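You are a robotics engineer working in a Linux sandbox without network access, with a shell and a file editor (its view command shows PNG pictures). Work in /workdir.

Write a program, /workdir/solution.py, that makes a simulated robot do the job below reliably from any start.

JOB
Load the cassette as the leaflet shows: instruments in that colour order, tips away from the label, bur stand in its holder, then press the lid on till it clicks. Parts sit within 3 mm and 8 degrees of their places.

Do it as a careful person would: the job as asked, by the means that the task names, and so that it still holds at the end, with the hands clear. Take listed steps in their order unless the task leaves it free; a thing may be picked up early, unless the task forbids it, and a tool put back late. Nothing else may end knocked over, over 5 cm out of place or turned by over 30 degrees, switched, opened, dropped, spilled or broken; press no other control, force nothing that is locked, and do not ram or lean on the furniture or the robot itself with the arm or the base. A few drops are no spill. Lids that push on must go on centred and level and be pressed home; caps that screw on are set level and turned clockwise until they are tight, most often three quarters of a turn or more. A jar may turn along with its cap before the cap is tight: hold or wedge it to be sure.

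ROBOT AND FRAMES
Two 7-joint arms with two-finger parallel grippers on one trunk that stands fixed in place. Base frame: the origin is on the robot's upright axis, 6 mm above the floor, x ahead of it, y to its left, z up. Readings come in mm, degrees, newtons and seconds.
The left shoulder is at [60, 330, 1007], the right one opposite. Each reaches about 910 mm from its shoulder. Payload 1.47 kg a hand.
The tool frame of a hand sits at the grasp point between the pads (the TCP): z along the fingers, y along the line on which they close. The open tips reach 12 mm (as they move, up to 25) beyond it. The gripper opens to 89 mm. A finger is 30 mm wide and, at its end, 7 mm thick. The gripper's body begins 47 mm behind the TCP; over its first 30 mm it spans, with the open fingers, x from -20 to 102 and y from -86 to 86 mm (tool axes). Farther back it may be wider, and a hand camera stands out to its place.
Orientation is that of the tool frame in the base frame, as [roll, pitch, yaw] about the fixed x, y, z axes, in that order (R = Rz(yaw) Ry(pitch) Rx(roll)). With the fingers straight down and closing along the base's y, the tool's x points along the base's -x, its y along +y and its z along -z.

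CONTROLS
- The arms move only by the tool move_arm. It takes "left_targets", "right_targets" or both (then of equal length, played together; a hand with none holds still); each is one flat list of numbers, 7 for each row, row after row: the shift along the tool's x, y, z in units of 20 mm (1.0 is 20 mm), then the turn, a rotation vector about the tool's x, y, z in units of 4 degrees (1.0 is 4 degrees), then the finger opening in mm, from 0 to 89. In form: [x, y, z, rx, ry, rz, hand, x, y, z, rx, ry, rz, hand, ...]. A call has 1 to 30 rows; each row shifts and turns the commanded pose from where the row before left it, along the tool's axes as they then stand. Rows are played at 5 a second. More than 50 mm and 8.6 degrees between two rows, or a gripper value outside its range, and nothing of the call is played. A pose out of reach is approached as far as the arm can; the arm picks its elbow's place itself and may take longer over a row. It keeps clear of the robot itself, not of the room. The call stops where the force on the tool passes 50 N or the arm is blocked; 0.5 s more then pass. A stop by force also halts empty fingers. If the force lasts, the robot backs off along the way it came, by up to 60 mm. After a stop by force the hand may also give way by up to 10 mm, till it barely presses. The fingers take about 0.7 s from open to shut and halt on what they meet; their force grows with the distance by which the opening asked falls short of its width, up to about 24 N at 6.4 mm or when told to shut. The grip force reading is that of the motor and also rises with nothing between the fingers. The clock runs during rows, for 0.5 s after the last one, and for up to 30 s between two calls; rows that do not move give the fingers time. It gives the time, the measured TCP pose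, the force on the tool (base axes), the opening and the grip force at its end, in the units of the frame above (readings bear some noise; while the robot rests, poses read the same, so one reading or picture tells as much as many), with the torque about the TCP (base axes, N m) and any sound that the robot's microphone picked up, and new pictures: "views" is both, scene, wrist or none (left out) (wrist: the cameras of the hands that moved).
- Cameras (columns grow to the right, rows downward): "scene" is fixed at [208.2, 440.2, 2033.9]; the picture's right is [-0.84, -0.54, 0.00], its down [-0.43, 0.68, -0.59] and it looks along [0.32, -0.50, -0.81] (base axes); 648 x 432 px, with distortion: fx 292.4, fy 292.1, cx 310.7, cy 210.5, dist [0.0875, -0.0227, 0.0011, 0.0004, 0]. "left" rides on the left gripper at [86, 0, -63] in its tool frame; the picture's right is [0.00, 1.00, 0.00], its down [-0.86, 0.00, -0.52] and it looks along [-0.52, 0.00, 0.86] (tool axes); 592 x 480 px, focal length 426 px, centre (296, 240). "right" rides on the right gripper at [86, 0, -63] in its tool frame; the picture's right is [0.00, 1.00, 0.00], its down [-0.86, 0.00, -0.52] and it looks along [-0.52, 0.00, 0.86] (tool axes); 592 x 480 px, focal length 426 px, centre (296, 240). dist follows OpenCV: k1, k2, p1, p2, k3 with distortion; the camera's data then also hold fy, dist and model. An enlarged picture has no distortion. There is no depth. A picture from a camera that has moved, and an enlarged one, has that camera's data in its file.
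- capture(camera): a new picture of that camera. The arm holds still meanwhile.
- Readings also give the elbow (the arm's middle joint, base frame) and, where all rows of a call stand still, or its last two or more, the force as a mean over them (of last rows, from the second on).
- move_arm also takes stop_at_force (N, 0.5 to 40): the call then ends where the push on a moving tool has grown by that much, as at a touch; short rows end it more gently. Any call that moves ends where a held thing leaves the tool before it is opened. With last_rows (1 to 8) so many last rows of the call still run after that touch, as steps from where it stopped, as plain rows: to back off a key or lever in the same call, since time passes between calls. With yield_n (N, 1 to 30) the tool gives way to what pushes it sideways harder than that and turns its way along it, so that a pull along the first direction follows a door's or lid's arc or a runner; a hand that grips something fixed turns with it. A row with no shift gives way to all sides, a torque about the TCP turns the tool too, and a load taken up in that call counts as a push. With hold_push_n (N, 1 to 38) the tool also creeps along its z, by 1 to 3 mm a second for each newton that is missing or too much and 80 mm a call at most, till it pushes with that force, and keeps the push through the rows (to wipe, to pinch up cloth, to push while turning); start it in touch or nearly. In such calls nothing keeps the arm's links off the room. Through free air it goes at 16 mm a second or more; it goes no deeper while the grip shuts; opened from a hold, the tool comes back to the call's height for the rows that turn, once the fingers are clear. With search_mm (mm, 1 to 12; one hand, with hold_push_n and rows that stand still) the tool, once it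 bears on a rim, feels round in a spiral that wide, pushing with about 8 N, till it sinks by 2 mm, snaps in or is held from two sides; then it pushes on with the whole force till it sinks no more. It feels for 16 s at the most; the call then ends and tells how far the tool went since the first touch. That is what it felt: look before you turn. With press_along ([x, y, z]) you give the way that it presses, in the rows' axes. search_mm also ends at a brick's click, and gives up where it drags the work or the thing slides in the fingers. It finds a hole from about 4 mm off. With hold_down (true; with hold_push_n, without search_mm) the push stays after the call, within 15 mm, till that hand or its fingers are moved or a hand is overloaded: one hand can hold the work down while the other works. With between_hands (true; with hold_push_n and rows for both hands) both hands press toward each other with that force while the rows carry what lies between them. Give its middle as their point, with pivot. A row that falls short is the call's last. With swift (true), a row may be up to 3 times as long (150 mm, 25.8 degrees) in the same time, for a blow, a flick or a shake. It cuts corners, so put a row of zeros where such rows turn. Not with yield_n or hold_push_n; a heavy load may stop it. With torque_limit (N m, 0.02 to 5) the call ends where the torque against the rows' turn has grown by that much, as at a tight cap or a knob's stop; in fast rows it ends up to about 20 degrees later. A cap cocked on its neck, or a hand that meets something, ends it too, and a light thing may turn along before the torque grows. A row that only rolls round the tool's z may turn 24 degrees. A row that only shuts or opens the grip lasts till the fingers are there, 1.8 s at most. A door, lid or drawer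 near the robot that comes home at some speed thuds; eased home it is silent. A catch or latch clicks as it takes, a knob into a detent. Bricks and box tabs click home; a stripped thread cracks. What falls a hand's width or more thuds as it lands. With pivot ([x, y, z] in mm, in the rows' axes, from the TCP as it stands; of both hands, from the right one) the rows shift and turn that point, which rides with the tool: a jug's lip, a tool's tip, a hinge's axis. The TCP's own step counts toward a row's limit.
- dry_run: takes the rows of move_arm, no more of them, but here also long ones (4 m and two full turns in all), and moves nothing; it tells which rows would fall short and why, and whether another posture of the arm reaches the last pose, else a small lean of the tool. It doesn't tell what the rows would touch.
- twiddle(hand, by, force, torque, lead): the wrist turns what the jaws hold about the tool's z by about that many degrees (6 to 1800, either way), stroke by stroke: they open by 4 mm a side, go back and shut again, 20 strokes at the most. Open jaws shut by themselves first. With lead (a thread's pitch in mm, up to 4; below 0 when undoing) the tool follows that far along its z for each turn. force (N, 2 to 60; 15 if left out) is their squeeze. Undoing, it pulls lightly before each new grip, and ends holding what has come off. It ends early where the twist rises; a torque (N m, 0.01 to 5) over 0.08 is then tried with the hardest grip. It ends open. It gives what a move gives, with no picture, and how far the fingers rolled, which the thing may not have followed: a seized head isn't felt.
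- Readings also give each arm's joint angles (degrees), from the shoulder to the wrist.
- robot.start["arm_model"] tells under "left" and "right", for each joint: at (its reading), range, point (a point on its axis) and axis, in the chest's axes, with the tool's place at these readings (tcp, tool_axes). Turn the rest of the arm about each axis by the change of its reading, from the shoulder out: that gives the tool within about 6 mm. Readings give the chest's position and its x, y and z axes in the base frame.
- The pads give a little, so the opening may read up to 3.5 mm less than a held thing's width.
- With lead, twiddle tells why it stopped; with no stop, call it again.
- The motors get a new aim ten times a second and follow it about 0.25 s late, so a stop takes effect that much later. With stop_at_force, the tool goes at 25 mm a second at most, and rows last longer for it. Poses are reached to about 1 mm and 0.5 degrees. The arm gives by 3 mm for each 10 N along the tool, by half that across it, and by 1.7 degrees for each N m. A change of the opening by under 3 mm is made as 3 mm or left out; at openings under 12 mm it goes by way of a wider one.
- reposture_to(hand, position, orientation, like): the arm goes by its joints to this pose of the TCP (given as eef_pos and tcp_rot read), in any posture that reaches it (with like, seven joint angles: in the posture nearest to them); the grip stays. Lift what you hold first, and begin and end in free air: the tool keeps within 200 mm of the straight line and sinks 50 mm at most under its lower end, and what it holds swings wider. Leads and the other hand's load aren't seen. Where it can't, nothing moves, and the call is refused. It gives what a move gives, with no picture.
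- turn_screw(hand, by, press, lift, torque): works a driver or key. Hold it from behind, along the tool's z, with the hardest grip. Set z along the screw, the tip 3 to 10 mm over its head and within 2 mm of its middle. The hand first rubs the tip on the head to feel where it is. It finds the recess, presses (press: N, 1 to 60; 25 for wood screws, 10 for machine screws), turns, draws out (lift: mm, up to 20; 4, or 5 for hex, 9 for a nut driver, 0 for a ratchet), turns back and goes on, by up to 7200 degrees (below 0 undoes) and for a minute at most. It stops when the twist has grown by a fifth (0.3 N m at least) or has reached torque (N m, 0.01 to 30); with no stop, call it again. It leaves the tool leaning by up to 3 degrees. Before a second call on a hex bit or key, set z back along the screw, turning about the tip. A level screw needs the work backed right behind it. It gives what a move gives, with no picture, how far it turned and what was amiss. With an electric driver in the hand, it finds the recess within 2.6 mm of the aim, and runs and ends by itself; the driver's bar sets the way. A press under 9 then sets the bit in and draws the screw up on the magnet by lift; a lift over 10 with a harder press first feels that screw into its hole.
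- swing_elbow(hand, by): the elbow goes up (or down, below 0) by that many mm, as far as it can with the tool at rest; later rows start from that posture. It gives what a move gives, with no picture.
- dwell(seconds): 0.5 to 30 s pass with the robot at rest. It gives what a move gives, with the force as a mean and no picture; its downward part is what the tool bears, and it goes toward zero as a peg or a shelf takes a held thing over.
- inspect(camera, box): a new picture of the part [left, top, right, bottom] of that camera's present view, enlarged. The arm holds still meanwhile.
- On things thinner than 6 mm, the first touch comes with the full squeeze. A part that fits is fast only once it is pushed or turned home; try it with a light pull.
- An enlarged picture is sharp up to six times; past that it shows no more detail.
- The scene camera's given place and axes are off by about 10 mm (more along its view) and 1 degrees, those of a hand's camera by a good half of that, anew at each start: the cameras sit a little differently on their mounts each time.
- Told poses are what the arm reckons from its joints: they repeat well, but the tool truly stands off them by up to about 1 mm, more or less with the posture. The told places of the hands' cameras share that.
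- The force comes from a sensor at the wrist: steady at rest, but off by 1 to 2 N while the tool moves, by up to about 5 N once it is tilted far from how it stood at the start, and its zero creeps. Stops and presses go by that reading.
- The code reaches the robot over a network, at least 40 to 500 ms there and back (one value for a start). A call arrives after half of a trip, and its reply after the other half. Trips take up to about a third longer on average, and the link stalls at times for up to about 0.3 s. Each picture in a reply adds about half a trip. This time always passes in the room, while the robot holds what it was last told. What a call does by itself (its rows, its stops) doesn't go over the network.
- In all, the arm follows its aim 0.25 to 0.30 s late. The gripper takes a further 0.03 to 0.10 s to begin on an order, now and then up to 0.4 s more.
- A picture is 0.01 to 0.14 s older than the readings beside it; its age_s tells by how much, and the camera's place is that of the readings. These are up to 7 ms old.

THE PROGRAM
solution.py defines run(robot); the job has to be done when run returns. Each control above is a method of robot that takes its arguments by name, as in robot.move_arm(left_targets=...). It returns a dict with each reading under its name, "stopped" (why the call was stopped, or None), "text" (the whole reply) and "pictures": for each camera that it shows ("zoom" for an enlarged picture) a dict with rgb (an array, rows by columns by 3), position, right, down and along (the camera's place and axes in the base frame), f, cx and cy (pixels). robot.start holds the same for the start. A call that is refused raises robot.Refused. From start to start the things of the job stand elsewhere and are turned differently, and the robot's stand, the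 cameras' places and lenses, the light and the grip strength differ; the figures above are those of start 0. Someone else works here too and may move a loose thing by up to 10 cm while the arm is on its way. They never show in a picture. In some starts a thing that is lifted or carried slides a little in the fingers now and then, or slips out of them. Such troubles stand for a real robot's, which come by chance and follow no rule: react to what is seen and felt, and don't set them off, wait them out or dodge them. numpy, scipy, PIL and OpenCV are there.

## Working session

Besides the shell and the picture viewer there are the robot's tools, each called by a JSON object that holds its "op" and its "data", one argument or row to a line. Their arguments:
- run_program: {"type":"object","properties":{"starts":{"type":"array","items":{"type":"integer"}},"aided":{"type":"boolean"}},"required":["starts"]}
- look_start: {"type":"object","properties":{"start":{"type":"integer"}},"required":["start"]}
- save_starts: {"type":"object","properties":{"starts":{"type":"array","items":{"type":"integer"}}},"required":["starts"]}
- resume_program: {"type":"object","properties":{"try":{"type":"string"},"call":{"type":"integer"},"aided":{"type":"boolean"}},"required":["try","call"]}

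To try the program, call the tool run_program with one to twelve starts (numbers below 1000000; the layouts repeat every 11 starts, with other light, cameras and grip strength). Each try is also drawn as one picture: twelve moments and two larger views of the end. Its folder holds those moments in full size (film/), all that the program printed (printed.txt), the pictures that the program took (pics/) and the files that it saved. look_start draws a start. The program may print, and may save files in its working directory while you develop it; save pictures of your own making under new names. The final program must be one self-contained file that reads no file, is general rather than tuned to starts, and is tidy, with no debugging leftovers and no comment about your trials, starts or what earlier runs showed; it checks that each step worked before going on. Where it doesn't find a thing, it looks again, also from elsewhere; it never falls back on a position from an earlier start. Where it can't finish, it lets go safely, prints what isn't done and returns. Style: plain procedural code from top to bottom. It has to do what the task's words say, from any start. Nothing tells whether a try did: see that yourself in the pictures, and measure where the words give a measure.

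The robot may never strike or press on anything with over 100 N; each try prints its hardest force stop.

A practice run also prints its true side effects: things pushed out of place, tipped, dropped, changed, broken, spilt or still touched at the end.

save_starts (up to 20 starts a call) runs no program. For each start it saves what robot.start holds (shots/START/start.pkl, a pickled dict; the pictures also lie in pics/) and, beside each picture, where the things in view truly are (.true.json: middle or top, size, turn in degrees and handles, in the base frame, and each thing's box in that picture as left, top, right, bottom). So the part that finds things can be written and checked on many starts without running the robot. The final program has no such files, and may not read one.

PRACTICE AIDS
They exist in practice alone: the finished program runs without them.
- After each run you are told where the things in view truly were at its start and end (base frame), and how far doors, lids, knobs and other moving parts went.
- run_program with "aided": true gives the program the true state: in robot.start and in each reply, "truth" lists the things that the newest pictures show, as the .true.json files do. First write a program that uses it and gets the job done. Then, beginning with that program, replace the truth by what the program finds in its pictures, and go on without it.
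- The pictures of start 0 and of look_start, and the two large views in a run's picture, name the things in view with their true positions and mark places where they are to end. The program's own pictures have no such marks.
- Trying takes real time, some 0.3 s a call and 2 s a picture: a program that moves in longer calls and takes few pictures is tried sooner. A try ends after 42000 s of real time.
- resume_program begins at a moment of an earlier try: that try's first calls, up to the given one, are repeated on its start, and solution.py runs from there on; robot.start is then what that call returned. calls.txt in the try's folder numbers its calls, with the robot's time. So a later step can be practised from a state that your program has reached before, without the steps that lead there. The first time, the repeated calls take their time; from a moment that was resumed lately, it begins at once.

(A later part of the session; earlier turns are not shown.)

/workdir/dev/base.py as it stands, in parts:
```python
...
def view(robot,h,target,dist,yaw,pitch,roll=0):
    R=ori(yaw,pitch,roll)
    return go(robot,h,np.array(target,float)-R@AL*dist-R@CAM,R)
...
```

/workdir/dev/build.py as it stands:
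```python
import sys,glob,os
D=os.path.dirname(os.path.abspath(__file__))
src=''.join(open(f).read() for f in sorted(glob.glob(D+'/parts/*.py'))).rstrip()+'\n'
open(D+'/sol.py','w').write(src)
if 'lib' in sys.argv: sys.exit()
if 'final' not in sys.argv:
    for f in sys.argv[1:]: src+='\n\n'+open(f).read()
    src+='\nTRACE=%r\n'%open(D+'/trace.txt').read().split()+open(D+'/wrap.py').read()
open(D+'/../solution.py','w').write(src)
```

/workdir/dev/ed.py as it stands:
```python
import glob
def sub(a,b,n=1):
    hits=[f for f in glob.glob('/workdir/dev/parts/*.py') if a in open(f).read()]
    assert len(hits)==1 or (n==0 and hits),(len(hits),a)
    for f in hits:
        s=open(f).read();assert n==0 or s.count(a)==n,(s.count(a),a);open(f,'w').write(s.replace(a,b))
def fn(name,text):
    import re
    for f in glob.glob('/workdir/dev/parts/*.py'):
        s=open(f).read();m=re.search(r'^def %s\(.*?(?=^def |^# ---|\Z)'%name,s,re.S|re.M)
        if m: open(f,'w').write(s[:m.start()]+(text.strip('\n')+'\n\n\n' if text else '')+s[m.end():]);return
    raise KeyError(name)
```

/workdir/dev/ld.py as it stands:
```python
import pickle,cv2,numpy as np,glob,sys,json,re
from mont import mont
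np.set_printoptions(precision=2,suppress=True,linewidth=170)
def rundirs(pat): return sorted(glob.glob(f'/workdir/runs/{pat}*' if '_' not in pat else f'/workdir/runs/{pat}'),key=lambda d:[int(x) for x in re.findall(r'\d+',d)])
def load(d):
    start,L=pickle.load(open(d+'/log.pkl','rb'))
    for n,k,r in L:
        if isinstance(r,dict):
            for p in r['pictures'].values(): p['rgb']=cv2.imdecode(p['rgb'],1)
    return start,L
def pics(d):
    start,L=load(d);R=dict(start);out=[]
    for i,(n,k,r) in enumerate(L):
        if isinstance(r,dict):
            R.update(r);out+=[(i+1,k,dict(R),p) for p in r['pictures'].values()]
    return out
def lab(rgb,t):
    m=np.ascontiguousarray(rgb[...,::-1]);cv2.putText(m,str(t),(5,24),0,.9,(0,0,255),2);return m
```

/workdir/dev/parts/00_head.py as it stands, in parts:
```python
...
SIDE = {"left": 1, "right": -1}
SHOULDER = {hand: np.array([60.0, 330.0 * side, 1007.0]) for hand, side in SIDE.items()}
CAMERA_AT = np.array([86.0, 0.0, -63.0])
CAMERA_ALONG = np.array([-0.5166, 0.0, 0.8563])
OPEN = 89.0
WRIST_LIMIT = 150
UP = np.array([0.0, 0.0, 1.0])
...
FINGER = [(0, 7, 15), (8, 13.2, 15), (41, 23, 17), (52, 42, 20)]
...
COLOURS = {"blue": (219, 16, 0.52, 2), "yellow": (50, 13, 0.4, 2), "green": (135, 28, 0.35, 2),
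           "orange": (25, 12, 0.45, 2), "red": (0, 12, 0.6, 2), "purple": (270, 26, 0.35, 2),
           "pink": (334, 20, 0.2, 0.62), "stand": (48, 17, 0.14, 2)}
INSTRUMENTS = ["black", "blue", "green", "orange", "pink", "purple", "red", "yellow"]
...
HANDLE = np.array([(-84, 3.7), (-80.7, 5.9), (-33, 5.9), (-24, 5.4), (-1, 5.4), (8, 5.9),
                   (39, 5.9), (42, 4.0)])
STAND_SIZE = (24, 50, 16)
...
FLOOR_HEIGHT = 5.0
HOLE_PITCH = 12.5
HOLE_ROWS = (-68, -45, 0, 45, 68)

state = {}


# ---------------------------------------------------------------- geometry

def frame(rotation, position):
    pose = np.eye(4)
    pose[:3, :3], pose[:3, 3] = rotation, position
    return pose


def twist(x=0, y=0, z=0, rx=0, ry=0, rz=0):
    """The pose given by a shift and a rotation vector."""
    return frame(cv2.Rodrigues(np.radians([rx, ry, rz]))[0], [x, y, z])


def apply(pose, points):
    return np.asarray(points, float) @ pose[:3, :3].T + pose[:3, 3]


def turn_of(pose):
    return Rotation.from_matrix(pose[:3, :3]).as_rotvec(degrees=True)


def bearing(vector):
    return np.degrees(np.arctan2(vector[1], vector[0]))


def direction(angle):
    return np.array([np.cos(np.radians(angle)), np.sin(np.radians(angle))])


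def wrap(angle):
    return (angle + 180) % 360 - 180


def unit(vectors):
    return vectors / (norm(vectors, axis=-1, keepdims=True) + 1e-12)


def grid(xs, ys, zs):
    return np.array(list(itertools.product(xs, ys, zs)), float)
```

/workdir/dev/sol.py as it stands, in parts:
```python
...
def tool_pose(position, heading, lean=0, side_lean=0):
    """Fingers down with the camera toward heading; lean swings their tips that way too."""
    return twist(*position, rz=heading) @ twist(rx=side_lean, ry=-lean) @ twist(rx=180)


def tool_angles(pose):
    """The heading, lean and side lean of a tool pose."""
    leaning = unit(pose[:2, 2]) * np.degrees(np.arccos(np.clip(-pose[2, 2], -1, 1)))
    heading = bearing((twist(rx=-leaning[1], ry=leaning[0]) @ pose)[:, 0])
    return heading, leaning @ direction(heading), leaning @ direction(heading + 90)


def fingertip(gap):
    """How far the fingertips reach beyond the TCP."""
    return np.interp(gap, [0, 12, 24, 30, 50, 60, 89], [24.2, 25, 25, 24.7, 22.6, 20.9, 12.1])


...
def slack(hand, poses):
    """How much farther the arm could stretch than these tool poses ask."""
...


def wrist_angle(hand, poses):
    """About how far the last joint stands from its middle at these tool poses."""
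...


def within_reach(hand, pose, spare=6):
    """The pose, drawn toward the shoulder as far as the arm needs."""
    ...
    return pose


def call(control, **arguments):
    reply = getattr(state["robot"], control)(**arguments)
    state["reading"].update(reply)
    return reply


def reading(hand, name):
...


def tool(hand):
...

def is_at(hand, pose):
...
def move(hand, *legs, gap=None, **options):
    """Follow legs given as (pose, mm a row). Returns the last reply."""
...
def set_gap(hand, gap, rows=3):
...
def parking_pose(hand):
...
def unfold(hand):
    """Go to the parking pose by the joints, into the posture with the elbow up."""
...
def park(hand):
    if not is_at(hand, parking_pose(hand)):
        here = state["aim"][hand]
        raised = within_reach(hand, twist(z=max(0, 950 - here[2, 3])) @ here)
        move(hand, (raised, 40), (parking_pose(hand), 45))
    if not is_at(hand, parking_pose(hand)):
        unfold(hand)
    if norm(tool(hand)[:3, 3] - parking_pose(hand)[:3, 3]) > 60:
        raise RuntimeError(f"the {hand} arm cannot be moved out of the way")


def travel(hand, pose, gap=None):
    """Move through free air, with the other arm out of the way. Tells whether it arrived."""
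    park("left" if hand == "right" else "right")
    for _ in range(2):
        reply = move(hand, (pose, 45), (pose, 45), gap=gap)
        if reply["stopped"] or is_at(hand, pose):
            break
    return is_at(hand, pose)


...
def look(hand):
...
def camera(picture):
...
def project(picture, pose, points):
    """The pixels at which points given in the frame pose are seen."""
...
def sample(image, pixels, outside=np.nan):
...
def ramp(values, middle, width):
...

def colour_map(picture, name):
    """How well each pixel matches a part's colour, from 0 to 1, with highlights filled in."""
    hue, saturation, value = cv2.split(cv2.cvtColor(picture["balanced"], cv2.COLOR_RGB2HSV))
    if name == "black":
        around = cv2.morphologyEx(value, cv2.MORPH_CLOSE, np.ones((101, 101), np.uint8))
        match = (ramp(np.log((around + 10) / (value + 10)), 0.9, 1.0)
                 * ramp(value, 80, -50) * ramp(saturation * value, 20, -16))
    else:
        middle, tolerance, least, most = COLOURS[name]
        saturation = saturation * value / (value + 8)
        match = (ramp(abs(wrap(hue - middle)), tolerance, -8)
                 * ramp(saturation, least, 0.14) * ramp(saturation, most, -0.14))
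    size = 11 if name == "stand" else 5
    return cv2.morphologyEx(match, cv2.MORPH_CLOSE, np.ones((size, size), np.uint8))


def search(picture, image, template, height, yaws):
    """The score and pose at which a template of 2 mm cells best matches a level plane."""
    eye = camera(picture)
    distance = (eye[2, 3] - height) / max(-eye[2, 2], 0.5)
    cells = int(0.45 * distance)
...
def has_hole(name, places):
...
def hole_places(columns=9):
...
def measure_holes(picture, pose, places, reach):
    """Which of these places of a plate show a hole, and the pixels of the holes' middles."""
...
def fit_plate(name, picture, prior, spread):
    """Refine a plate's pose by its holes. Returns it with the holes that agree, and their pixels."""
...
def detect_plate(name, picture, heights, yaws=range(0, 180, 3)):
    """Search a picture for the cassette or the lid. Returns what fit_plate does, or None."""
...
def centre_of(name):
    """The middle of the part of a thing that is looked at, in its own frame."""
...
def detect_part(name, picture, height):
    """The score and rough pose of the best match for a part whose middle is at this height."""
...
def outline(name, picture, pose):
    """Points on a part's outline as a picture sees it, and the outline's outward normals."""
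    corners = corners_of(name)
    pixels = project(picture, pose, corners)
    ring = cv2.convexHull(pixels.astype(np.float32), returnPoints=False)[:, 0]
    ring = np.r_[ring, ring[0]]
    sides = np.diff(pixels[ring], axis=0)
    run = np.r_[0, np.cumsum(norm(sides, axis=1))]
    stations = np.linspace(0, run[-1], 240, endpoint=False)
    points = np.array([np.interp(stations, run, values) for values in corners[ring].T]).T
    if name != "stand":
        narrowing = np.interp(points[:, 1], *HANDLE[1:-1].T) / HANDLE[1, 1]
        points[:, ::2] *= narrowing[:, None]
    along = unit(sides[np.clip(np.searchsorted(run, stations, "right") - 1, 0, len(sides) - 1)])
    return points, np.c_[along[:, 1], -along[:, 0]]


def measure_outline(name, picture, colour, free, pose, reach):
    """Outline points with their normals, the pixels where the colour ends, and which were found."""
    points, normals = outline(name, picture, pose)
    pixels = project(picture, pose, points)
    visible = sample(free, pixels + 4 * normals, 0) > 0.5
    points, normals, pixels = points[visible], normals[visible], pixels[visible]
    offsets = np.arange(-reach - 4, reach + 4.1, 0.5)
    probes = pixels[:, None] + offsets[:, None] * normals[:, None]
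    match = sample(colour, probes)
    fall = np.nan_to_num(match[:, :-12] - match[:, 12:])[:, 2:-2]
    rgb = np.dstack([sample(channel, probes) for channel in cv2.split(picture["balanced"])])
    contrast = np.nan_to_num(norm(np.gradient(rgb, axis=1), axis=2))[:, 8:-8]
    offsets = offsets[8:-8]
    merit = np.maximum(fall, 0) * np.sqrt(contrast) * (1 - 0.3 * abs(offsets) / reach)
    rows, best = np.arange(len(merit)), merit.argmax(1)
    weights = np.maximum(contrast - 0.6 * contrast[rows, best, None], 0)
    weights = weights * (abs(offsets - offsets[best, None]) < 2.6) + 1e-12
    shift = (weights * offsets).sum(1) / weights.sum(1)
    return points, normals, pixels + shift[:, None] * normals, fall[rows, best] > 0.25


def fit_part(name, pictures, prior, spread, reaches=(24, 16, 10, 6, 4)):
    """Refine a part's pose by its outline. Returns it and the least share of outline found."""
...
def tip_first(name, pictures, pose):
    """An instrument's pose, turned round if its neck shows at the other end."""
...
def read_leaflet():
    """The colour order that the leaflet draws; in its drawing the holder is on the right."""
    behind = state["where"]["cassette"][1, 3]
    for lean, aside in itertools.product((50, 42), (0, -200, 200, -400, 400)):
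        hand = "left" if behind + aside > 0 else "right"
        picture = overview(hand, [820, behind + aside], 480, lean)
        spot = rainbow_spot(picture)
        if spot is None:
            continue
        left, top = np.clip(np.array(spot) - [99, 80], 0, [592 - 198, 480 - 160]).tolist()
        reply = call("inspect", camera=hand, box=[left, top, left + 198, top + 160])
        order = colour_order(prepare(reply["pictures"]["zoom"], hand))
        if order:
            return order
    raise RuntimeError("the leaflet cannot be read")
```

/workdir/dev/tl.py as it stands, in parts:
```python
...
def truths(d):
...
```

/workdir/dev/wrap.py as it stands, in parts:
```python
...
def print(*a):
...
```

View /tmp/a.png

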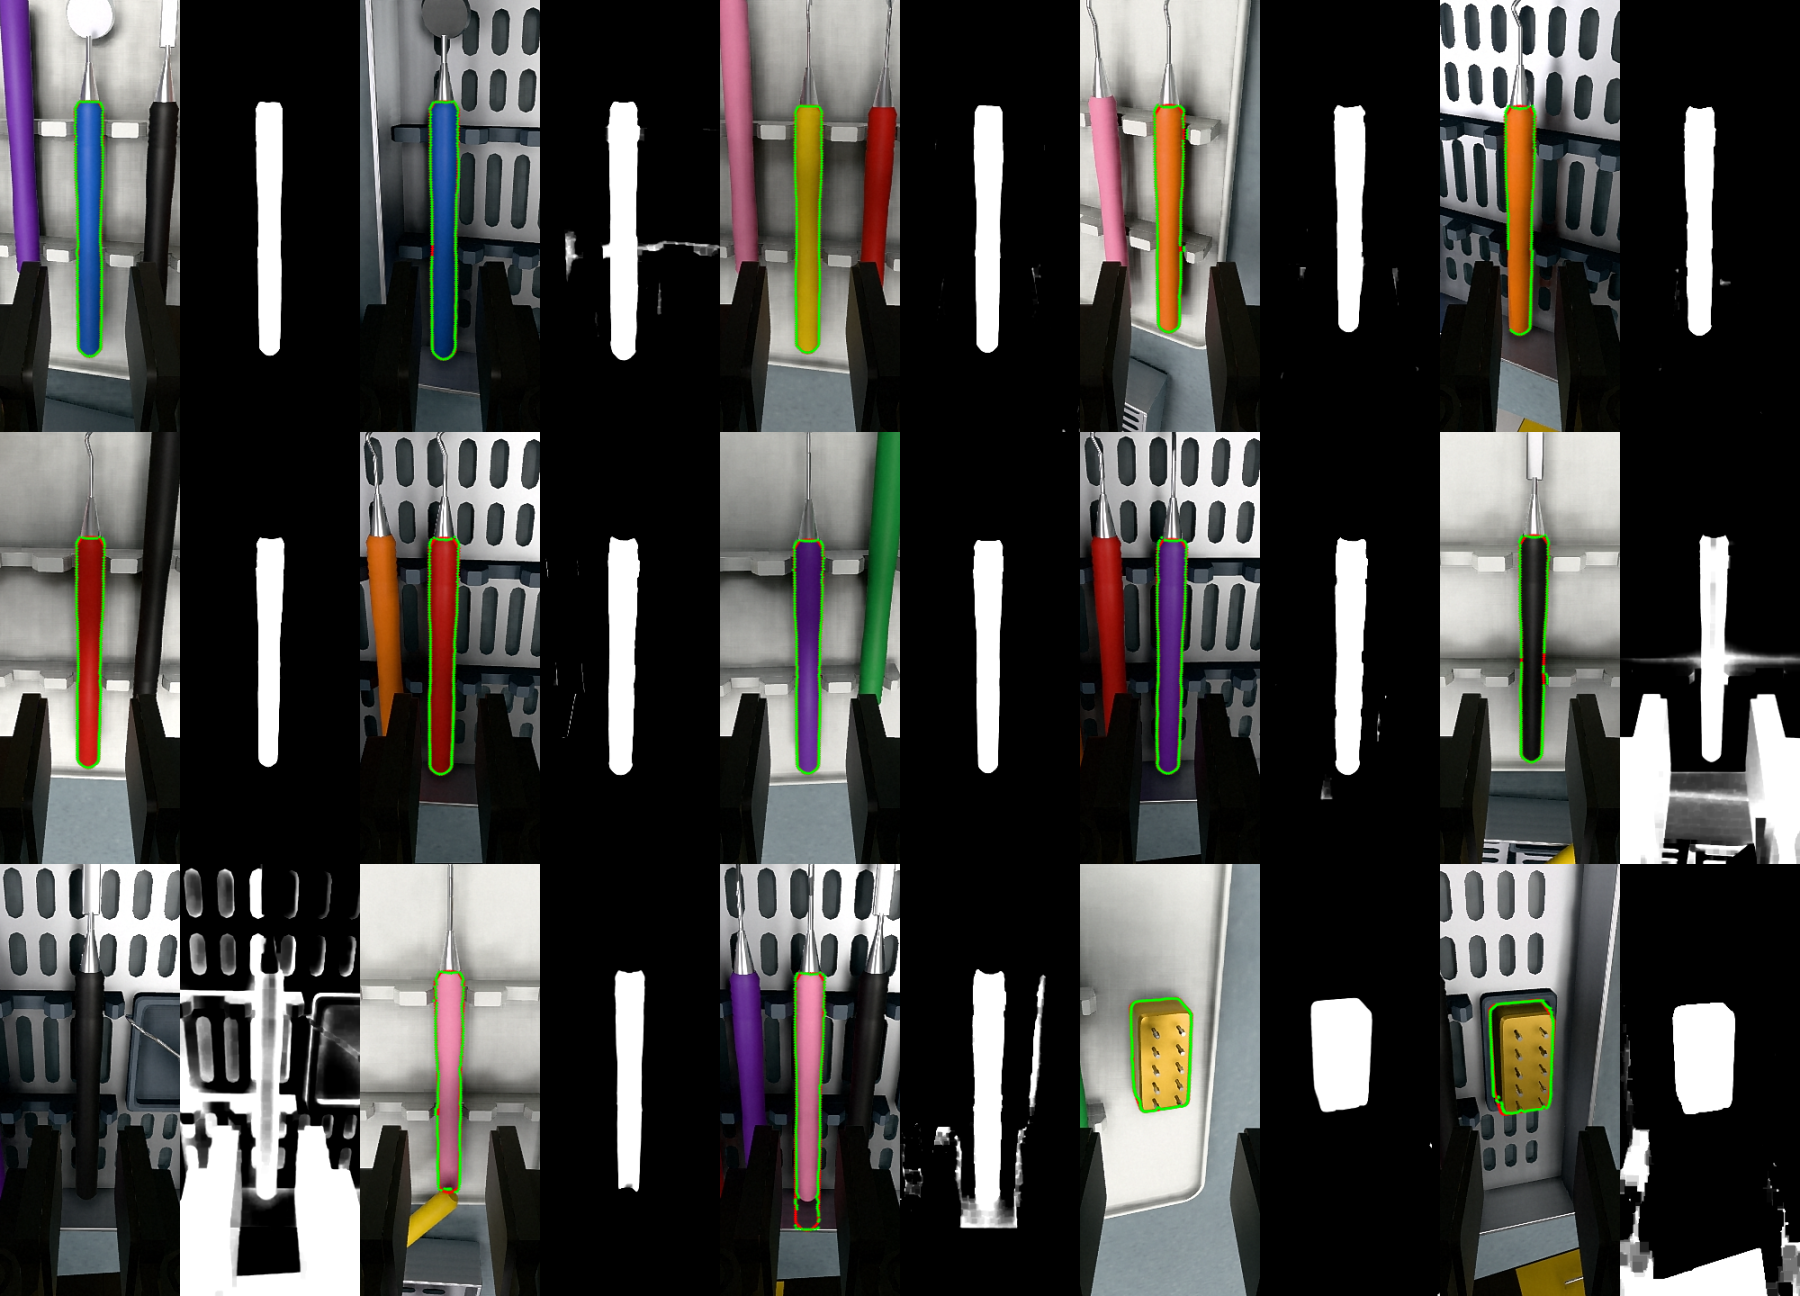

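```bash
cd /workdir/dev; python3 - <<'E'
from ed import *
fn('colour_map','''
def colour_map(picture, name):
    """How well each pixel matches a part's colour, from 0 to 1, with highlights filled in."""
    hue, saturation, value = cv2.split(cv2.cvtColor(picture["balanced"], cv2.COLOR_RGB2HSV))
    chroma = saturation * value
    if name == "black":
        around = cv2.morphologyEx(value, cv2.MORPH_CLOSE, np.ones((101, 101), np.uint8))
        match = (ramp(np.log((around + 10) / (value + 10)), 0.9, 1.0)
                 * ramp(value, 80, -50) * ramp(chroma, 20, -16))
    else:
        middle, tolerance, least, most = COLOURS[name]
        saturation = chroma / (value + 8)
        match = (ramp(abs(wrap(hue - middle)), tolerance, -8) * ramp(chroma, 16, 12)
                 * ramp(saturation, least, 0.14) * ramp(saturation, most, -0.14))
        # Light that a part throws on its surroundings has its hue, but far less of it.
        strongest = cv2.dilate(match * chroma, np.ones((25, 25), np.uint8))
        match *= ramp(chroma / (strongest + 1) + ramp(value, 200, 80) * 0.2, 0.35, 0.3)
    size = 9 if name == "stand" else 5
    return cv2.morphologyEx(match, cv2.MORPH_CLOSE, np.ones((size, size), np.uint8))
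''')
sub('''        points[:, ::2] *= narrowing[:, None]
''','''        points[:, ::2] *= narrowing[:, None]
        # The neck hides the far half of the handle's end.
        near = unit(apply(inv(pose), camera(picture)[:3, 3]) * [1, 0, 1])
        behind = np.minimum(points @ near, 0) * (points[:, 1] > HANDLE[-1, 0] - 0.01)
        points -= 2 * behind[:, None] * near
''')
sub('''    visible = sample(free, pixels + 4 * normals, 0) > 0.5
''','''    visible = sample(free, pixels + 4 * normals, 0) > 0.5
    visible &= ~behind_rims(picture, apply(pose, points))
''')
sub('''def measure_outline(''','''def behind_rims(picture, points):
    """Which points the cassette's wall or its holder's rim hides from the camera."""
    to_cassette = inv(state["where"]["cassette"])
    points, eye = apply(to_cassette, points), apply(to_cassette, camera(picture)[:3, 3])
    hidden = np.zeros(len(points), bool)
    for middle, halves, top in (WALL, HOLDER):
        level = points + (eye - points) * np.maximum(top - points[:, 2:], 0) / (eye[2] - top)
        inside = [(abs(p[:, :2] - middle) < halves).all(1) for p in (points, level)]
        hidden |= inside[0] != inside[1]
    return hidden | (inside[0] & (points[:, 2] < top))


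def measure_outline(''')
sub('''HOLE_ROWS = (-68, -45, 0, 45, 68)
''','''HOLE_ROWS = (-68, -45, 0, 45, 68)
WALL = ((0, 0), (134, 94), 29)  # middle, half sizes, top
HOLDER = ((105, 0), (15.3, 28.3), 7)
SLOTS = -108 + 25 * np.arange(8)
SEAT_HEIGHT = {"instrument": 13.8, "stand": 2.0, "lid": 32.0}
BOARD_SEAT_HEIGHT = 19.5  # of an instrument's axis above the table
CARRY_HEIGHT = 48  # of a load's lowest point above the table
''')
E
cat > parts/50_looking.py <<'E'
# ---------------------------------------------------------------- going to look

def table_height():
    return state["where"]["cassette"][2, 3] - FLOOR_HEIGHT


def nearer_hand(point):
    return "left" if point[1] > 0 else "right"


def middle_of(name):
    return apply(state["where"][name], centre_of(name))


def over_cassette(point, margin=0):
    local = apply(inv(state["where"]["cassette"]), point)
    return bool((abs(local[:2]) < np.add(WALL[1], margin)).all())


def overview(hand, spot, height=1170, lean=31):
    """A picture from above a spot; with the usual lean the camera looks straight down."""
    eye = np.array([max(spot[0], 640), spot[1], height])
    pose = tool_pose(eye, bearing(eye - SHOULDER[hand]), lean) @ twist(*-CAMERA_AT)
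    travel(hand, within_reach(hand, pose), OPEN)
    return look(hand)


def viewpoint(hand, orientation, target, distance):
    """The tool pose, clear of all on the table, that has a target in the middle of the view."""
    pose = frame(orientation[:3, :3], target) @ twist(*-(CAMERA_AT + distance * CAMERA_ALONG))
    rise = table_height() + 62 - lowest_point(pose, OPEN)
    return within_reach(hand, twist(z=max(rise, 0)) @ pose)


def stereo(hand, pose):
    """A picture from beside a tool pose and one from the pose itself."""
    aside = [twist(*side * 60 * unit(pose[:2, 1])) @ pose for side in (-1, 1)]
    pictures = []
    for stop in (max(aside, key=lambda other: min(slack(hand, other), 120)), pose):
        travel(hand, within_reach(hand, stop), OPEN)
        pictures.append(look(hand))
    return pictures


def search_spots(name):
    """Where to look for a thing: where it was last, then all over the table."""
    spots = [(730, 0), (730, -280), (730, 280), (640, -130), (640, 150), (830, -150),
             (760, -500), (760, 500), (830, 150)]
    if name not in state["where"]:
        return spots
    last = middle_of(name)[:2]
    return [last] + sorted(spots, key=lambda spot: norm(spot - last))


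def set_cassette(pose):
    """Note the cassette's pose. What lies in it goes along."""
    pose = twist(*pose[:3, 3], rz=bearing(pose[:, 0]))
    where = state["where"]
    if "cassette" in where:
        change = pose @ inv(where["cassette"])
        for name in [name for name in where if over_cassette(middle_of(name))]:
            where[name] = change @ where[name]
    where["cassette"] = pose


def find_cassette():
    for spot in search_spots("cassette"):
        picture = overview(nearer_hand(spot), spot)
        seen = detect_plate("cassette", picture, np.arange(700, 810, 12))
        if seen:
            return set_cassette(seen[0])
    raise RuntimeError("the cassette is not to be seen")


def track_cassette(picture):
    """Refresh the cassette's pose from a close picture. False if it is no longer there."""
    before = state["where"]["cassette"]
    pose, holes, _ = fit_plate("cassette", picture, before, np.array([3, 3, 0.3, 0.02, 0.02, 1]))
    places = hole_places(12)
    seen = places[measure_holes(picture, pose, places, 2)[0]]
    if len(holes) < 9 or (~has_hole("cassette", seen)).sum() > 1:
        return False
    set_cassette(pose)
    return True


def sight(name, picture):
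    """The score and rough pose of the best match for a thing in a picture."""
    if name == "lid":
        seen = detect_plate("lid", picture, table_height() + np.arange(14, 55, 10))
        return (1, seen[0]) if seen else (0, None)
    return detect_part(name, picture, table_height() + (12 if name == "stand" else 19))


def find(name):
    """Look for a thing from above, from more and more places until it is seen well."""
    best = (0.2, None)
    for spot in search_spots(name):
        best = max(best, sight(name, overview(nearer_hand(spot), spot)), key=lambda one: one[0])
        if best[0] > 0.55:
            break
    if best[1] is None:
        raise RuntimeError(f"{title(name)} is not to be seen")
    state["where"][name] = best[1]


def examine(name, hand, orientation):
    """Measure a thing's pose from close by. False if it is not near where it was thought to be."""
    if name == "lid":
        travel(hand, viewpoint(hand, orientation, middle_of(name), 220), OPEN)
        picture = look(hand)
        yaws = bearing(state["where"][name][:, 0]) + np.arange(-6, 7, 3)
        seen = detect_plate(name, picture, middle_of(name)[2] + np.array([-5, 0, 5]), yaws)
        if seen:
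            state["where"][name] = seen[0]
        return bool(seen)
    pictures = stereo(hand, viewpoint(hand, orientation, middle_of(name), 175))
    if over_cassette(middle_of(name), -10) and not track_cassette(pictures[1]):
        find_cassette()
        return False
    spread = np.array([20, 20, 20, 0.5, 0.5, 20] if name == "stand" else [20, 20, 20, 20, 0.01, 20])
    pose, share = fit_part(name, pictures, state["where"][name], spread)
    if share < 0.7:
        other = detect_part(name, pictures[1], middle_of(name)[2])[1]
        if other is not None:
            pose, share = max((pose, share), fit_part(name, pictures, other, spread),
                              key=lambda fit: fit[1])
    pose, share = fit_part(name, pictures, tip_first(name, pictures, pose), spread, (6, 4))
    if share < 0.45:
        return False
    state["where"][name] = pose if name == "stand" else unrolled(pose)
    return True


def unrolled(pose):
    """An instrument's pose with its x axis level."""
    across = unit(np.cross(pose[:3, 1], UP))
    return frame(np.c_[across, pose[:3, 1], np.cross(across, pose[:3, 1])], pose[:3, 3])


def fit_mount(hand, views, felt=None):
    """Solve for how the camera sits on the hand, and for the cassette's pose."""
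    def residuals(values):
        state["mount"][hand] = twist(*values[:6])
        pose = twist(*values[6:9], rz=values[9])
        misses = [(project(picture, pose, holes) - pixels).ravel() for picture, holes, pixels in views]
        height = [] if felt is None else [300 * (values[8] - felt)]
        return np.concatenate(misses + [values[:6] / 10, height])

    known = state["where"]["cassette"]
    result = least_squares(residuals, np.r_[np.zeros(6), known[:3, 3], bearing(known[:, 0])])
    error = np.sqrt(np.mean(residuals(result.x) ** 2))
    if error < 1.5:
        set_cassette(twist(*result.x[6:9], rz=result.x[9]))
    else:
        state["mount"][hand] = np.eye(4)
    return error < 1.5


def feel_floor(hand):
    """The height at which the shut fingertips touch the cassette's floor, or None."""
    cassette = state["where"]["cassette"]
    poses = [cassette @ tool_pose([x, y, fingertip(0)], heading)
             for x in (-105, 105) for y in (-62, 62) for heading in (0, 180)]
    pose = max(poses, key=lambda one: min(slack(hand, one), 60) - abs(wrist_angle(hand, one)) / 10)
    if slack(hand, pose) < 8 or not travel(hand, within_reach(hand, twist(z=50) @ pose), 0):
        return None
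    if not track_cassette(look(hand)):
        return None
    stopped_early = move(hand, (twist(z=6) @ pose, 5), stop_at_force=4)["stopped"]
    touched = not stopped_early and move(hand, (twist(z=-6) @ pose, 0.7), stop_at_force=3)["stopped"]
    height = tool(hand)[2, 3] - fingertip(0)
    move(hand, (twist(z=60) @ pose, 20))
    return height if touched else None


def calibrate(hand):
    """Find how a hand's camera sits, from views all round the cassette and a touch on its floor."""
    for _ in range(3):
        cassette, views = state["where"]["cassette"], []
        outward = bearing(cassette[:3, 3] - SHOULDER[hand])
        for heading, lean in ((125, 3), (60, 26), (0, 10), (-60, 26), (-125, 3)):
            orientation = tool_pose([0, 0, 0], outward + SIDE[hand] * heading, lean)
            travel(hand, viewpoint(hand, orientation, cassette[:3, 3], 250), OPEN)
            picture = look(hand)
            seen = detect_plate("cassette", picture, cassette[2, 3] + np.arange(-30, 31, 6),
                                bearing(cassette[:, 0]) + np.arange(-3, 4, 3))
            if seen:
                views.append((picture, *seen[1:]))
        if len(views) >= 4 and fit_mount(hand, views) and fit_mount(hand, views, feel_floor(hand)):
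            return
        find_cassette()
    raise RuntimeError(f"the {hand} camera cannot be calibrated")


def survey():
    """Find the instruments, the bur stand, the lid and the board that the instruments lie on."""
    pictures = {hand: overview(hand, (730, 270 * side)) for hand, side in SIDE.items()}
    for name in INSTRUMENTS + ["stand", "lid"]:
        score, pose = sight(name, pictures["left" if name == "lid" else "right"])
        if score > 0.25:
            state["where"][name] = pose
        if score < 0.6:
            find(name)
    poses = np.array([state["where"][name] for name in INSTRUMENTS])
    along = np.median(poses[:, :2, 0] * np.sign(poses[:, :1, 0]), axis=0)
    middle = np.median(poses[:, :2, 3], axis=0)
    state["board"] = twist(*middle, table_height(), rz=bearing(along))


E
cat > parts/60_plan.py <<'E'
# ---------------------------------------------------------------- choosing a grasp

def kind_of(name):
    return "instrument" if name in INSTRUMENTS else name


def title(name):
    return {"stand": "the bur stand", "lid": "the lid"}.get(name, f"the {name} instrument")


def seat(name):
    """Where a thing belongs, in the cassette's frame."""
    if name in INSTRUMENTS:
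        return twist(SLOTS[state["order"].index(name)], z=SEAT_HEIGHT["instrument"])
    return twist(*(HOLDER if name == "stand" else WALL)[0], SEAT_HEIGHT[name])


def balls(pose, points, radius):
    return np.c_[apply(pose, points), np.full(len(points), radius)]


def rim(middle, halves, heights):
    xs, ys = [np.linspace(-half, half, int(half / 2) + 2) for half in halves]
    return np.r_[grid(xs, ys[[0, -1]], heights), grid(xs[[0, -1]], ys, heights)] + [*middle, 0]


def body(name, pose):
    """A thing's shape as balls: rows of x, y, z and radius."""
    if name == "cassette":
        return np.r_[balls(pose, rim(*WALL[:2], [4, 12, 20, WALL[2] - 1]), 1),
                     balls(pose, rim(*HOLDER[:2], [HOLDER[2] - 2.3]), 2.3),
                     balls(pose, grid(range(-130, 80, 4), [-30, 30], [6, 13.5]), 3.3)]
    if name == "board":
        return np.r_[balls(pose, rim((24, 0), (155, 105), [8]), 2.5),
                     balls(pose, grid(range(-122, 123, 4), [-30, 30], [11, 18.5]), 3.3)]
    if name == "lid":
        return np.r_[balls(pose, grid(range(-132, 133, 12), range(-90, 91, 12), [-6]), 7),
                     balls(pose, grid(range(-24, 25, 6), [0], [11]), 7)]
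    if name == "stand":
        return balls(pose, grid([-7, 0, 7], range(-20, 21, 5), [5, 12, 20]), 5)
    return np.r_[balls(pose, grid([0], range(-78, 40, 4), [0]), 6),
                 balls(pose, grid([0], range(46, 83, 4), [0]), 3)]


def lowest_point(poses, gap):
    """The height of the lowest corner of the fingers at these tool poses."""
    corners = np.concatenate([grid([-half, half], [-gap / 2 - thick, gap / 2 + thick],
                                   [fingertip(gap) - back]) for back, thick, half in FINGER])
    return (poses[..., 2, :3] @ corners.T).min(-1) + poses[..., 2, 3]


def grasps_for(kind):
    """The ways to hold a kind of thing: the tool's pose in its frame, widths and a cost."""
    if kind == "instrument":
        ways = itertools.product((90, 270), (0, 5, -5, 10, -10, 15, -15, 20, -20, 25, -25, 32, -32),
                                 (0, 6, -6, 12, -12, 18, -18, 25, 32, 40), (3, 5, 7, 9, 11),
                                 (0, -15, -30, -52, -68, 15, 28))
    elif kind == "stand":
        ways = itertools.product(np.add.outer([0, 90, 180, 270], [0, -12, 12]).ravel(), (0, 3, -3),
                                 range(-18, 55, 4), (7, 9, 12, 14), (0,))
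    else:
        ways = itertools.product((0, 180), (0,), range(-18, 37, 3), (14,), (0,))
    grasps = []
    for heading, side, lean, bite, along in ways:
        width, top = {"instrument": (12, 0), "lid": (14, 18), "stand": (24, 16)}[kind]
        cost = (side / 14) ** 2 + (lean / 16) ** 2 + abs(along) / 20 + 2 * (along != 0)
        if kind == "stand":
            width = STAND_SIZE[1 - round(heading / 90) % 2]
            cost += 3 * (width > 30) + 8 * (heading % 90 != 0) + abs(side)
        elif kind == "instrument":
            cost += 0.8 * (heading == 270)
        slope = np.sin(np.radians(lean))
        cost += 0.25 * max(0, (6.5 if kind == "instrument" else 8.5) - bite + 9 * abs(slope)) ** 2
        # The point of the fingertip that is set over the grip moves toward its lower corner.
        anchor = -15 * np.clip(lean / 40, -1, 1)
        height = 15 * abs(slope) + anchor * slope - bite
        pose = (twist(0, along, top, rz=heading) @ twist(rx=side) @ twist(z=height, ry=-lean)
                @ twist(rx=180) @ twist(-anchor, 0, -fingertip(width)))
        spare = 5.5 if kind == "instrument" else 8 if heading % 90 == 0 else 20
        grasps.append({"pose": pose, "width": width, "gap": width + spare, "cost": cost,
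                       "exact": heading % 90 == 0})
    return grasps


def reach_costs(hand, poses):
    spare, turn = slack(hand, twist(z=15) @ poses), abs(wrist_angle(hand, poses))
    housing = poses[:, 2, :3] @ grid([-20, 102], [-86, 86], [-47]).T + poses[:, 2, 3:]
    possible = (spare > 4) & (turn < WRIST_LIMIT) & (housing.min(1) > table_height() + 37)
    return np.where(possible, np.maximum(12 - spare, 0) / 8 + np.maximum(turn - 120, 0) / 15, np.inf)


def clearance_cost(pose, gap, obstacles, floor):
    """Grows as the open fingers at a tool pose come close to other things."""
    x, y, z = apply(inv(pose), obstacles[:, :3]).T
    room = lowest_point(pose, gap) - floor + 1
    for back, thick, half in FINGER:
        outside = np.maximum([abs(x) - half, abs(y) - gap / 2 - thick, z - fingertip(gap) + back], 0)
        room = (norm(outside, axis=0) - obstacles[:, 3]).min(initial=room)
    return np.inf if room < 0 else 2 * max(0, 2.5 - room) ** 2


def surroundings(name, pose):
    """The balls of all else near a thing at a pose, and the height of the ground there."""
    others = dict(state["where"], board=state["board"])
    obstacles = np.concatenate([body(other, others[other]) for other in others if other != name])
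    own = body(name, pose)
    floor = np.clip((own[:, 2] - own[:, 3]).min(), table_height(), table_height() + FLOOR_HEIGHT)
    return obstacles[norm(obstacles[:, :3] - apply(pose, centre_of(name)), axis=1) < 110], floor


def best_grasp(name, origin, target, exact=True, limit=40):
    """The cheapest (cost, hand, grasp) that works at both poses, or None."""
    grasps = [grasp for grasp in state["grasps"][kind_of(name)] if grasp["exact"] or not exact]
    poses, costs = (np.array([grasp[key] for grasp in grasps]) for key in ("pose", "cost"))
    around = [(end, surroundings(name, end)) for end in (origin, target)]
    best = None
    for hand in SIDE:
        totals = costs + reach_costs(hand, origin @ poses) + reach_costs(hand, target @ poses)
        for failed_hand, failed in state["failed"]:
            difference = abs(origin @ poses - failed) * [60, 60, 60, 1]
            totals += 4 * (failed_hand == hand) * np.exp(-(difference.max((1, 2)) / 10) ** 2)
        for index in np.argsort(totals):
            if totals[index] >= limit:
                break
            grasp = grasps[index]
            cost = totals[index] + sum(clearance_cost(end @ grasp["pose"], grasp["gap"], *things)
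                                       for end, things in around)
            if cost < limit:
                limit, best = cost, (cost, hand, grasp)
    return best


def in_the_way(name, pose):
    """The other loose things that take up the room of a part at this pose."""
    own, found = body(name, pose), []
    for other in set(INSTRUMENTS + ["stand"]) - {name}:
        theirs = body(other, state["where"][other])
        gaps = norm(own[:, None, :2] - theirs[:, :2], axis=2) - own[:, 3:] - theirs[:, 3]
        if gaps.min() < 1:
            found.append(other)
    return sorted(found)


def rests(name):
    """Free places where a part can be put down to take it anew."""
    if name == "lid":
        return []
    if name == "stand":
        places = [twist(z=4 - BOARD_SEAT_HEIGHT) @ notch @ twist(y=y, rz=turn)
                  for notch in list(state["notches"].values())[::2]
                  for y in (-67, 67) for turn in range(0, 360, 45)]
    else:
        slots = [state["where"]["cassette"] @ seat(other) for other in INSTRUMENTS]
        places = [notch @ twist(rz=turn)
                  for notch in list(state["notches"].values()) + slots for turn in (0, 180)]
    return [place for place in places if not in_the_way(name, place)]


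def plan(name):
    """The next move of a thing as (hand, grasp, target): to its seat, or to a rest on the way."""
    origin, goal = state["where"][name], state["where"]["cassette"] @ seat(name)
    goals = [goal] if name in INSTRUMENTS else [goal, goal @ twist(rz=180)]
    lowest, chosen = 60, None
    if name == "lid" or not in_the_way(name, goal):
        for target in goals:
            direct = best_grasp(name, origin, target, limit=lowest)
            if direct:
                lowest, chosen = direct[0], (*direct[1:], target)
    detour = 7 + 5 * state["rested"].count(name)
    for rest in rests(name) if lowest > detour + 1 else []:
        first = best_grasp(name, origin, rest, exact=False, limit=lowest - detour)
        for target in goals if first else []:
            second = best_grasp(name, rest, target, limit=lowest - detour - first[0])
            if second:
                lowest, chosen = first[0] + detour + second[0], (*first[1:], rest)
    return chosen


E
cat > parts/70_handle.py <<'E'
# ---------------------------------------------------------------- picking up and putting down

def holding(hand, grasp):
    return abs(reading(hand, "finger_gap") - grasp["width"]) < 4


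def withdraw(hand):
    """Draw the fingers back along their length, then up."""
    back = state["aim"][hand] @ twist(z=-18)
    rise = max(10, table_height() + 60 - lowest_point(back, state["gap"][hand]))
    move(hand, (back, 5), (within_reach(hand, twist(z=rise) @ back), 20))


def raised(name, hand, pose, hold):
    """The tool pose that holds a thing above a pose, high enough to be carried."""
    own = body(name, pose)
    lowest = min((own[:, 2] - own[:, 3]).min(), lowest_point(pose @ hold, 12) + 3)
    rise = max(table_height() + CARRY_HEIGHT - lowest, 20)
    return within_reach(hand, twist(z=rise) @ pose @ hold, 3)


def pick_up(name, hand, grasp):
    """Grip a thing and lift it. Tells whether it is in the hand."""
    origin = state["where"][name]
    pose = origin @ grasp["pose"]
    above = within_reach(hand, twist(z=22) @ pose @ twist(z=-22), 2)
    arrived = travel(hand, above, grasp["gap"])
    if arrived:
        reply = move(hand, (pose @ twist(z=-22), 5), (pose @ twist(z=-5), 4), (pose, 2),
                     stop_at_force=4)
        arrived = not reply["stopped"] and is_at(hand, pose)
    if arrived:
        set_gap(hand, 0, rows=4)
    if not (arrived and holding(hand, grasp)):
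        state["failed"].append((hand, pose))
        set_gap(hand, grasp["gap"])
        withdraw(hand)
        return False
    move(hand, (twist(z=12) @ pose, 3), (raised(name, hand, origin, grasp["pose"]), 10))
    return holding(hand, grasp)


def seen_hold(name, picture, hold):
    """The tool's pose in a held thing's frame, allowing for a slide between the pads."""
    return hold


def lower(name, hand, target, hold):
    """Lower a held thing until it bears, feeling round for its seat. Tells whether it sits."""
    shifts = [(0, 0), (1, 0), (-1, 0), (2, 0), (-2, 0)]
    if name not in INSTRUMENTS:
        shifts = [(0, 0)] + [1.5 * direction(angle) for angle in (90, 270, 0, 180, 45, 135, 225, 315)]
    clear = 13 if name == "lid" else 9
    if move(hand, (twist(z=clear) @ target @ hold, 4), stop_at_force=4)["stopped"]:
        return False
    for shift in shifts:
        pose = target @ twist(*shift) @ hold
        if any(shift):
            move(hand, (twist(z=clear) @ pose, 3))
        reply = move(hand, (twist(z=-3) @ pose, 0.9), stop_at_force=3)
        if reading(hand, "finger_gap") < 6:
            return False
        if tool(hand)[2, 3] - pose[2, 3] < 2.5:
            return bool(reply["stopped"]) or name != "lid"
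    return False


def let_go(name, hand, grasp, hold):
    state["where"][name] = tool(hand) @ inv(hold)
    set_gap(hand, grasp["width"] + (4.5 if name in INSTRUMENTS else 7), rows=4)
    withdraw(hand)


def follow_cassette(hand):
    """Find the cassette again with a thing in the hand, by looking from higher up."""
    here = state["aim"][hand]
    for distance in (300, 400):
        travel(hand, viewpoint(hand, here, middle_of("cassette"), distance))
        seen = detect_plate("cassette", look(hand), [middle_of("cassette")[2]])
        if seen:
            set_cassette(seen[0])
            return True
    return False


def carry(name, hand, grasp, target):
    """Take the held thing to a target and let it go; if it finds no seat there, take it back.

    Returns False if it left the fingers on the way.
    """
    origin, hold = state["where"][name], grasp["pose"]
    local = inv(state["where"]["cassette"]) @ target if over_cassette(target[:3, 3]) else None
    for _ in range(3):
        arrived = travel(hand, raised(name, hand, target, hold))
        if not (arrived and holding(hand, grasp)):
            break
        picture = look(hand)
        hold = seen_hold(name, picture, hold)
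        if local is not None:
            in_view = name == "lid" or track_cassette(picture)
            if not (in_view or follow_cassette(hand)):
                break
            target = state["where"]["cassette"] @ local
            if not np.isfinite(reach_costs(hand, (target @ hold)[None])[0]) and not in_view:
                break
            if not in_view:
                continue
        if lower(name, hand, target, hold):
            let_go(name, hand, grasp, hold)
            return True
        if name == "lid":
            break
    if holding(hand, grasp):
        state["failed"].append((hand, origin @ grasp["pose"]))
        move(hand, (raised(name, hand, tool(hand) @ inv(hold), hold), 10))
        travel(hand, raised(name, hand, origin, hold))
    if not holding(hand, grasp):
        state["where"][name] = tool(hand) @ inv(hold)
        withdraw(hand)
        return False
    move(hand, (twist(z=8) @ origin @ hold, 4), (twist(z=-3) @ origin @ hold, 1), stop_at_force=4)
    let_go(name, hand, grasp, hold)
    find_cassette()
    return True


E
cat > parts/80_job.py <<'E'
# ---------------------------------------------------------------- the job

def misplacement(name):
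    """How far a thing is from its seat, in mm; two degrees count as one mm."""
    error = inv(state["where"]["cassette"] @ seat(name)) @ state["where"][name]
    if name in INSTRUMENTS:
        angle = np.degrees(np.arccos(np.clip(error[1, 1], -1, 1)))
    else:
        angle = min(norm(turn_of(error @ twist(rz=turn))) for turn in (0, 180))
    return max(norm(error[:3, 3] * [0.7, 1, 0.6]), angle / 2)


def put_in_place(name):
    """Move a thing until it is seen to sit in its place."""
    seen_from = None
    for attempt in range(14):
        if seen_from and misplacement(name) < (3 if name == "lid" else 1.8 + attempt / 15):
            state["failed"], state["rested"] = [], []
            return
        step = plan(name)
        if step is None:
            raise RuntimeError(f"{title(name)} cannot be gripped where it lies")
        hand, grasp, target = step
        pose = state["where"][name] @ grasp["pose"]
        # A thing is gripped only right after a look from where the hand will come down on it.
        if seen_from and seen_from[0] == hand and is_near(seen_from[1], pose):
            seen_from = None
            if not (pick_up(name, hand, grasp) and carry(name, hand, grasp, target)):
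                call("dwell", seconds=1)
                find(name)
                continue
            if misplacement(name) > 10:
                state["rested"].append(name)
            pose = state["where"][name] @ grasp["pose"]
        if examine(name, hand, pose):
            seen_from = (hand, pose)
            note_notch(name)
        else:
            seen_from = None
            find(name)
    raise RuntimeError(f"{title(name)} does not come to sit in its place")


def is_near(pose, other):
    difference = inv(pose) @ other
    return norm(difference[:3, 3]) < 75 and norm(turn_of(difference)) < 40


def note_notch(name):
    """Keep the place of an instrument that lies in the board's rack, as a rest for later."""
    if name in INSTRUMENTS and name not in state["notches"]:
        pose = state["where"][name]
        local = inv(state["board"]) @ pose
        lined_up = abs(local[1, 1]) > 0.998 and abs(local[1, 3]) < 6 and abs(local[0, 3]) < 125
        if lined_up and abs(local[2, 3] - BOARD_SEAT_HEIGHT) < 3:
            state["notches"][name] = twist(*pose[:3, 3], rz=bearing(pose[:, 0]))


def astray():
    """The parts that a view of the whole cassette does not show in their places."""
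    hand = nearer_hand(middle_of("cassette"))
    for _ in range(2):
        cassette = state["where"]["cassette"]
        views = [viewpoint(hand, cassette @ tool_pose([0, 0, 0], heading, 20), cassette[:3, 3], 280)
                 for heading in (90, 270)]
        pictures = stereo(hand, min(views, key=lambda view: abs(wrist_angle(hand, view))))
        if track_cassette(pictures[1]):
            break
        find_cassette()
    names = []
    for name in state["order"] + ["stand"]:
        pose, share = fit_part(name, pictures, state["where"][name],
                               np.array([5, 5, 0.2, 0.1, 0.01, 5]), (8, 6, 4))
        if share > 0.45:
            state["where"][name] = pose
        if share <= 0.45 or misplacement(name) > 2.2:
            names.append(name)
    return names


def press_lid():
    """Press on the lid's handle with shut fingers. Tells whether it was heard to click."""
    top = state["where"]["lid"] @ twist(z=18)
    hand = nearer_hand(top[:3, 3])
    outward = bearing(top[:3, 3] - SHOULDER[hand])
    for lean in range(0, 30, 2):
        pose = tool_pose(top[:3, 3], outward, lean) @ twist(15 * (lean > 0), 0, -fingertip(0))
        if slack(hand, pose) > 10:
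            break
    travel(hand, within_reach(hand, twist(z=30) @ pose), 0)
    move(hand, (twist(z=5) @ pose, 5), (twist(z=-3) @ pose, 1), stop_at_force=4)
    if abs(tool(hand)[2, 3] - pose[2, 3]) < 4:
        for force in (20, 38):
            move(hand, *[(state["aim"][hand], 1)] * 12, hold_push_n=force,
                 press_along=(-pose[2, :3]).tolist())
    state["aim"][hand] = tool(hand)
    travel(hand, within_reach(hand, twist(z=50) @ pose))
    return state["clicked"]


def do_job(remaining):
    for hand in SIDE:
        unfold(hand)
    find_cassette()
    for hand in SIDE:
        calibrate(hand)
    state["order"] = read_leaflet()
    survey()
    for name in state["order"] + ["stand"]:
        put_in_place(name)
        remaining.remove(name)
    for name in astray():
        put_in_place(name)
    for _ in range(3):
        put_in_place("lid")
        if press_lid():
            remaining.remove("lid")
            return
    raise RuntimeError("the lid does not click")


def run(robot):
    state.clear()
    state.update(robot=robot, reading=dict(robot.start), where={}, notches={}, failed=[], rested=[],
                 clicked=False, gap={hand: OPEN for hand in SIDE},
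                 mount={hand: np.eye(4) for hand in SIDE},
                 grasps={kind: grasps_for(kind) for kind in SEAT_HEIGHT})
    state["aim"] = {hand: tool(hand) for hand in SIDE}
    remaining = INSTRUMENTS + ["stand", "lid"]
    try:
        do_job(remaining)
        print("The cassette is loaded and its lid has clicked home.")
    except (RuntimeError, robot.Refused) as trouble:
        print(f"Stopped: {trouble}. Not done: {', '.join(title(name) for name in remaining)}.")
    for hand in SIDE:
        park(hand)
E
python3 - <<'E'
from ed import *
sub('''    state["reading"].update(reply)
''','''    state["reading"].update(reply)
    state["clicked"] |= any(word in str(reply.get("heard")) for word in ("click", "snap"))
''')
sub('''        hand = "left" if behind + aside > 0 else "right"
        picture = overview(hand, [820, behind + aside], 480, lean)
''','''        hand = nearer_hand([820, behind + aside])
        picture = overview(hand, [820, behind + aside], 1230, lean)
''')
sub("(pose, 45), (pose, 45)","(pose, 40), (pose, 40)");sub("(parking_pose(hand), 45)","(parking_pose(hand), 40)")
E
cat > t4.py <<'E'
from tl import *
state['grasps']={k:grasps_for(k) for k in SEAT_HEIGHT}
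state['order']='blue yellow green orange red purple pink black'.split()
for d in rundirs('008'):
    tr=truths(d);z=tr['cassette']['foot_top_z'][0];W=state['where']={};t=time.time()
    for n in INSTRUMENTS+['stand','lid','cassette']:
        g=tr[n];W[n]=twist(*g['centre'][:2],{'stand':g['foot_top_z'][0],'lid':z+16,'cassette':z+5}.get(n,z+19.5),rz=g['yaw'])
    state['board']=twist(*tr['board']['centre'][:2],z,rz=tr['board']['yaw']+90)@twist(-24);state.update(notches={},failed=[],rested=[]);o=d[-7:]
    for n in state['order']+['stand','lid']:
        note_notch(n);o+=' |'+n[:3]
        for _ in range(3):
            r=plan(n)
            if not r: o+=' NONE';break
            h,g,T=r;c=best_grasp(n,W[n],T,g['exact'],99)[0];a=tool_angles(g['pose']);W[n]=T;o+=f" {h[0]}{c:.0f}({a[0]:.0f},{a[1]:.0f},{a[2]:.0f})"
            if misplacement(n)<1:break
            state['rested'].append(n);o+='@%d,%d'%tuple(T[:2,3])
    print(o,round(time.time()-t))
E
python3 t4.py
```

```text
_start0 |blu r0(90,0,0) |yel r5(89,12,10) |gre r9(89,6,10) |ora l2(90,0,15) |red r0(90,0,0)@552,-205 l2(90,-0,10) |pur r0(90,0,0)@552,-205 l4(91,-6,10) |pin l0(90,6,5)@752,123 l6(90,-6,5) |bla r0(90,0,0)@583,-205 l14(91,-18,5) |sta r23(-0,50,-0) |lid l0(0,0,0) 12
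_start1 |blu l3(88,18,15) |yel r0(90,0,0)@633,-117 l2(90,-0,10) |gre r1(91,-6,10)@633,-117 l2(90,-0,10) |ora l2(90,0,15) |red r0(90,0,0)@664,-119 l2(90,0,15) |pur r0(90,0,-5)@571,-115 l2(90,0,15) |pin l2(90,0,15) |bla l2(89,6,15) |sta r9(180,26,-0) |lid l0(0,0,0) 4
_start3 |blu r1(89,12,5) |yel r2(90,0,15) |gre r2(90,-0,10) |ora r2(90,0,15) |red r2(90,-0,10) |pur r4(90,0,5) |pin r2(90,0,15) |bla r2(90,0,15) |sta r4(-0,10,-0) |lid NONE 1
_start4 |blu r0(90,6,-0) |yel r3(90,-0,10) |gre r4(90,-0,10) |ora r2(90,0,15) |red r2(90,-0,10) |pur r5(90,0,5) |pin r2(90,0,15) |bla r2(90,0,15) |sta r5(180,14,-0) |lid l4(-0,30,-0) 1
_start5 |blu r2(89,12,10) |yel r3(89,6,15) |gre r2(90,0,15) |ora r2(90,0,15) |red r2(90,-0,10) |pur r4(90,0,5) |pin r2(90,0,15) |bla r2(90,0,15) |sta r4(-0,10,-0) |lid l0(0,0,0) 1
_start6 |blu r3(92,-12,15) |yel r3(91,-6,15) |gre r3(-90,-0,-15) |ora l2(90,0,15) |red r3(-90,-0,-10) |pur r0(90,0,0)@615,25 l2(90,0,15) |pin r3(-90,-0,-15) |bla r3(-90,-0,-15) |sta r9(-90,46,-0)@734,-175 r3(180,2,-0) |lid l0(0,0,0) 4
_start7 |blu r1(90,12,-0) |yel r3(89,6,15) |gre r3(89,6,15) |ora r2(90,0,15) |red r2(90,0,15) |pur r5(90,0,5) |pin r2(90,0,15) |bla r2(90,0,15) |sta r16(180,54,-0)@724,-284 r3(180,-2,-0) |lid l2(-0,24,-0) 1
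_start8 |blu r0(90,0,0) |yel r3(90,-0,10) |gre r2(90,-0,10) |ora r3(89,6,15) |red r4(88,12,15) |pur r5(89,12,10) |pin r8(89,6,10) |bla r9(89,6,10) |sta r9(180,26,-0) |lid l0(0,0,0) 3
_start9 |blu r1(90,6,5) |yel r2(90,-0,10) |gre r2(90,-0,10) |ora r2(90,0,15) |red r2(90,-0,10) |pur r2(90,-0,10) |pin r2(90,0,15) |bla r2(90,0,15) |sta r21(180,46,-0) |lid l0(-0,6,-0) 1
start10 |blu r1(91,-6,10) |yel r3(90,-0,10) |gre r3(90,-0,10) |ora r3(-90,-0,-15) |red r3(90,-0,10) |pur r3(-90,-0,-10) |pin r3(-90,-0,-15) |bla r3(-90,-0,-15) |sta r7(180,22,-0) |lid l0(-0,9,-0) 1
start13 |blu r2(88,18,10) |yel r3(89,6,15) |gre r3(90,0,15) |ora r2(90,0,15) |red r2(90,-0,10) |pur r0(90,0,0)@685,-18 r2(90,0,15) |pin r2(90,0,15) |bla r2(90,0,15) |sta r6(-0,18,-0) |lid l0(0,0,0) 2
```

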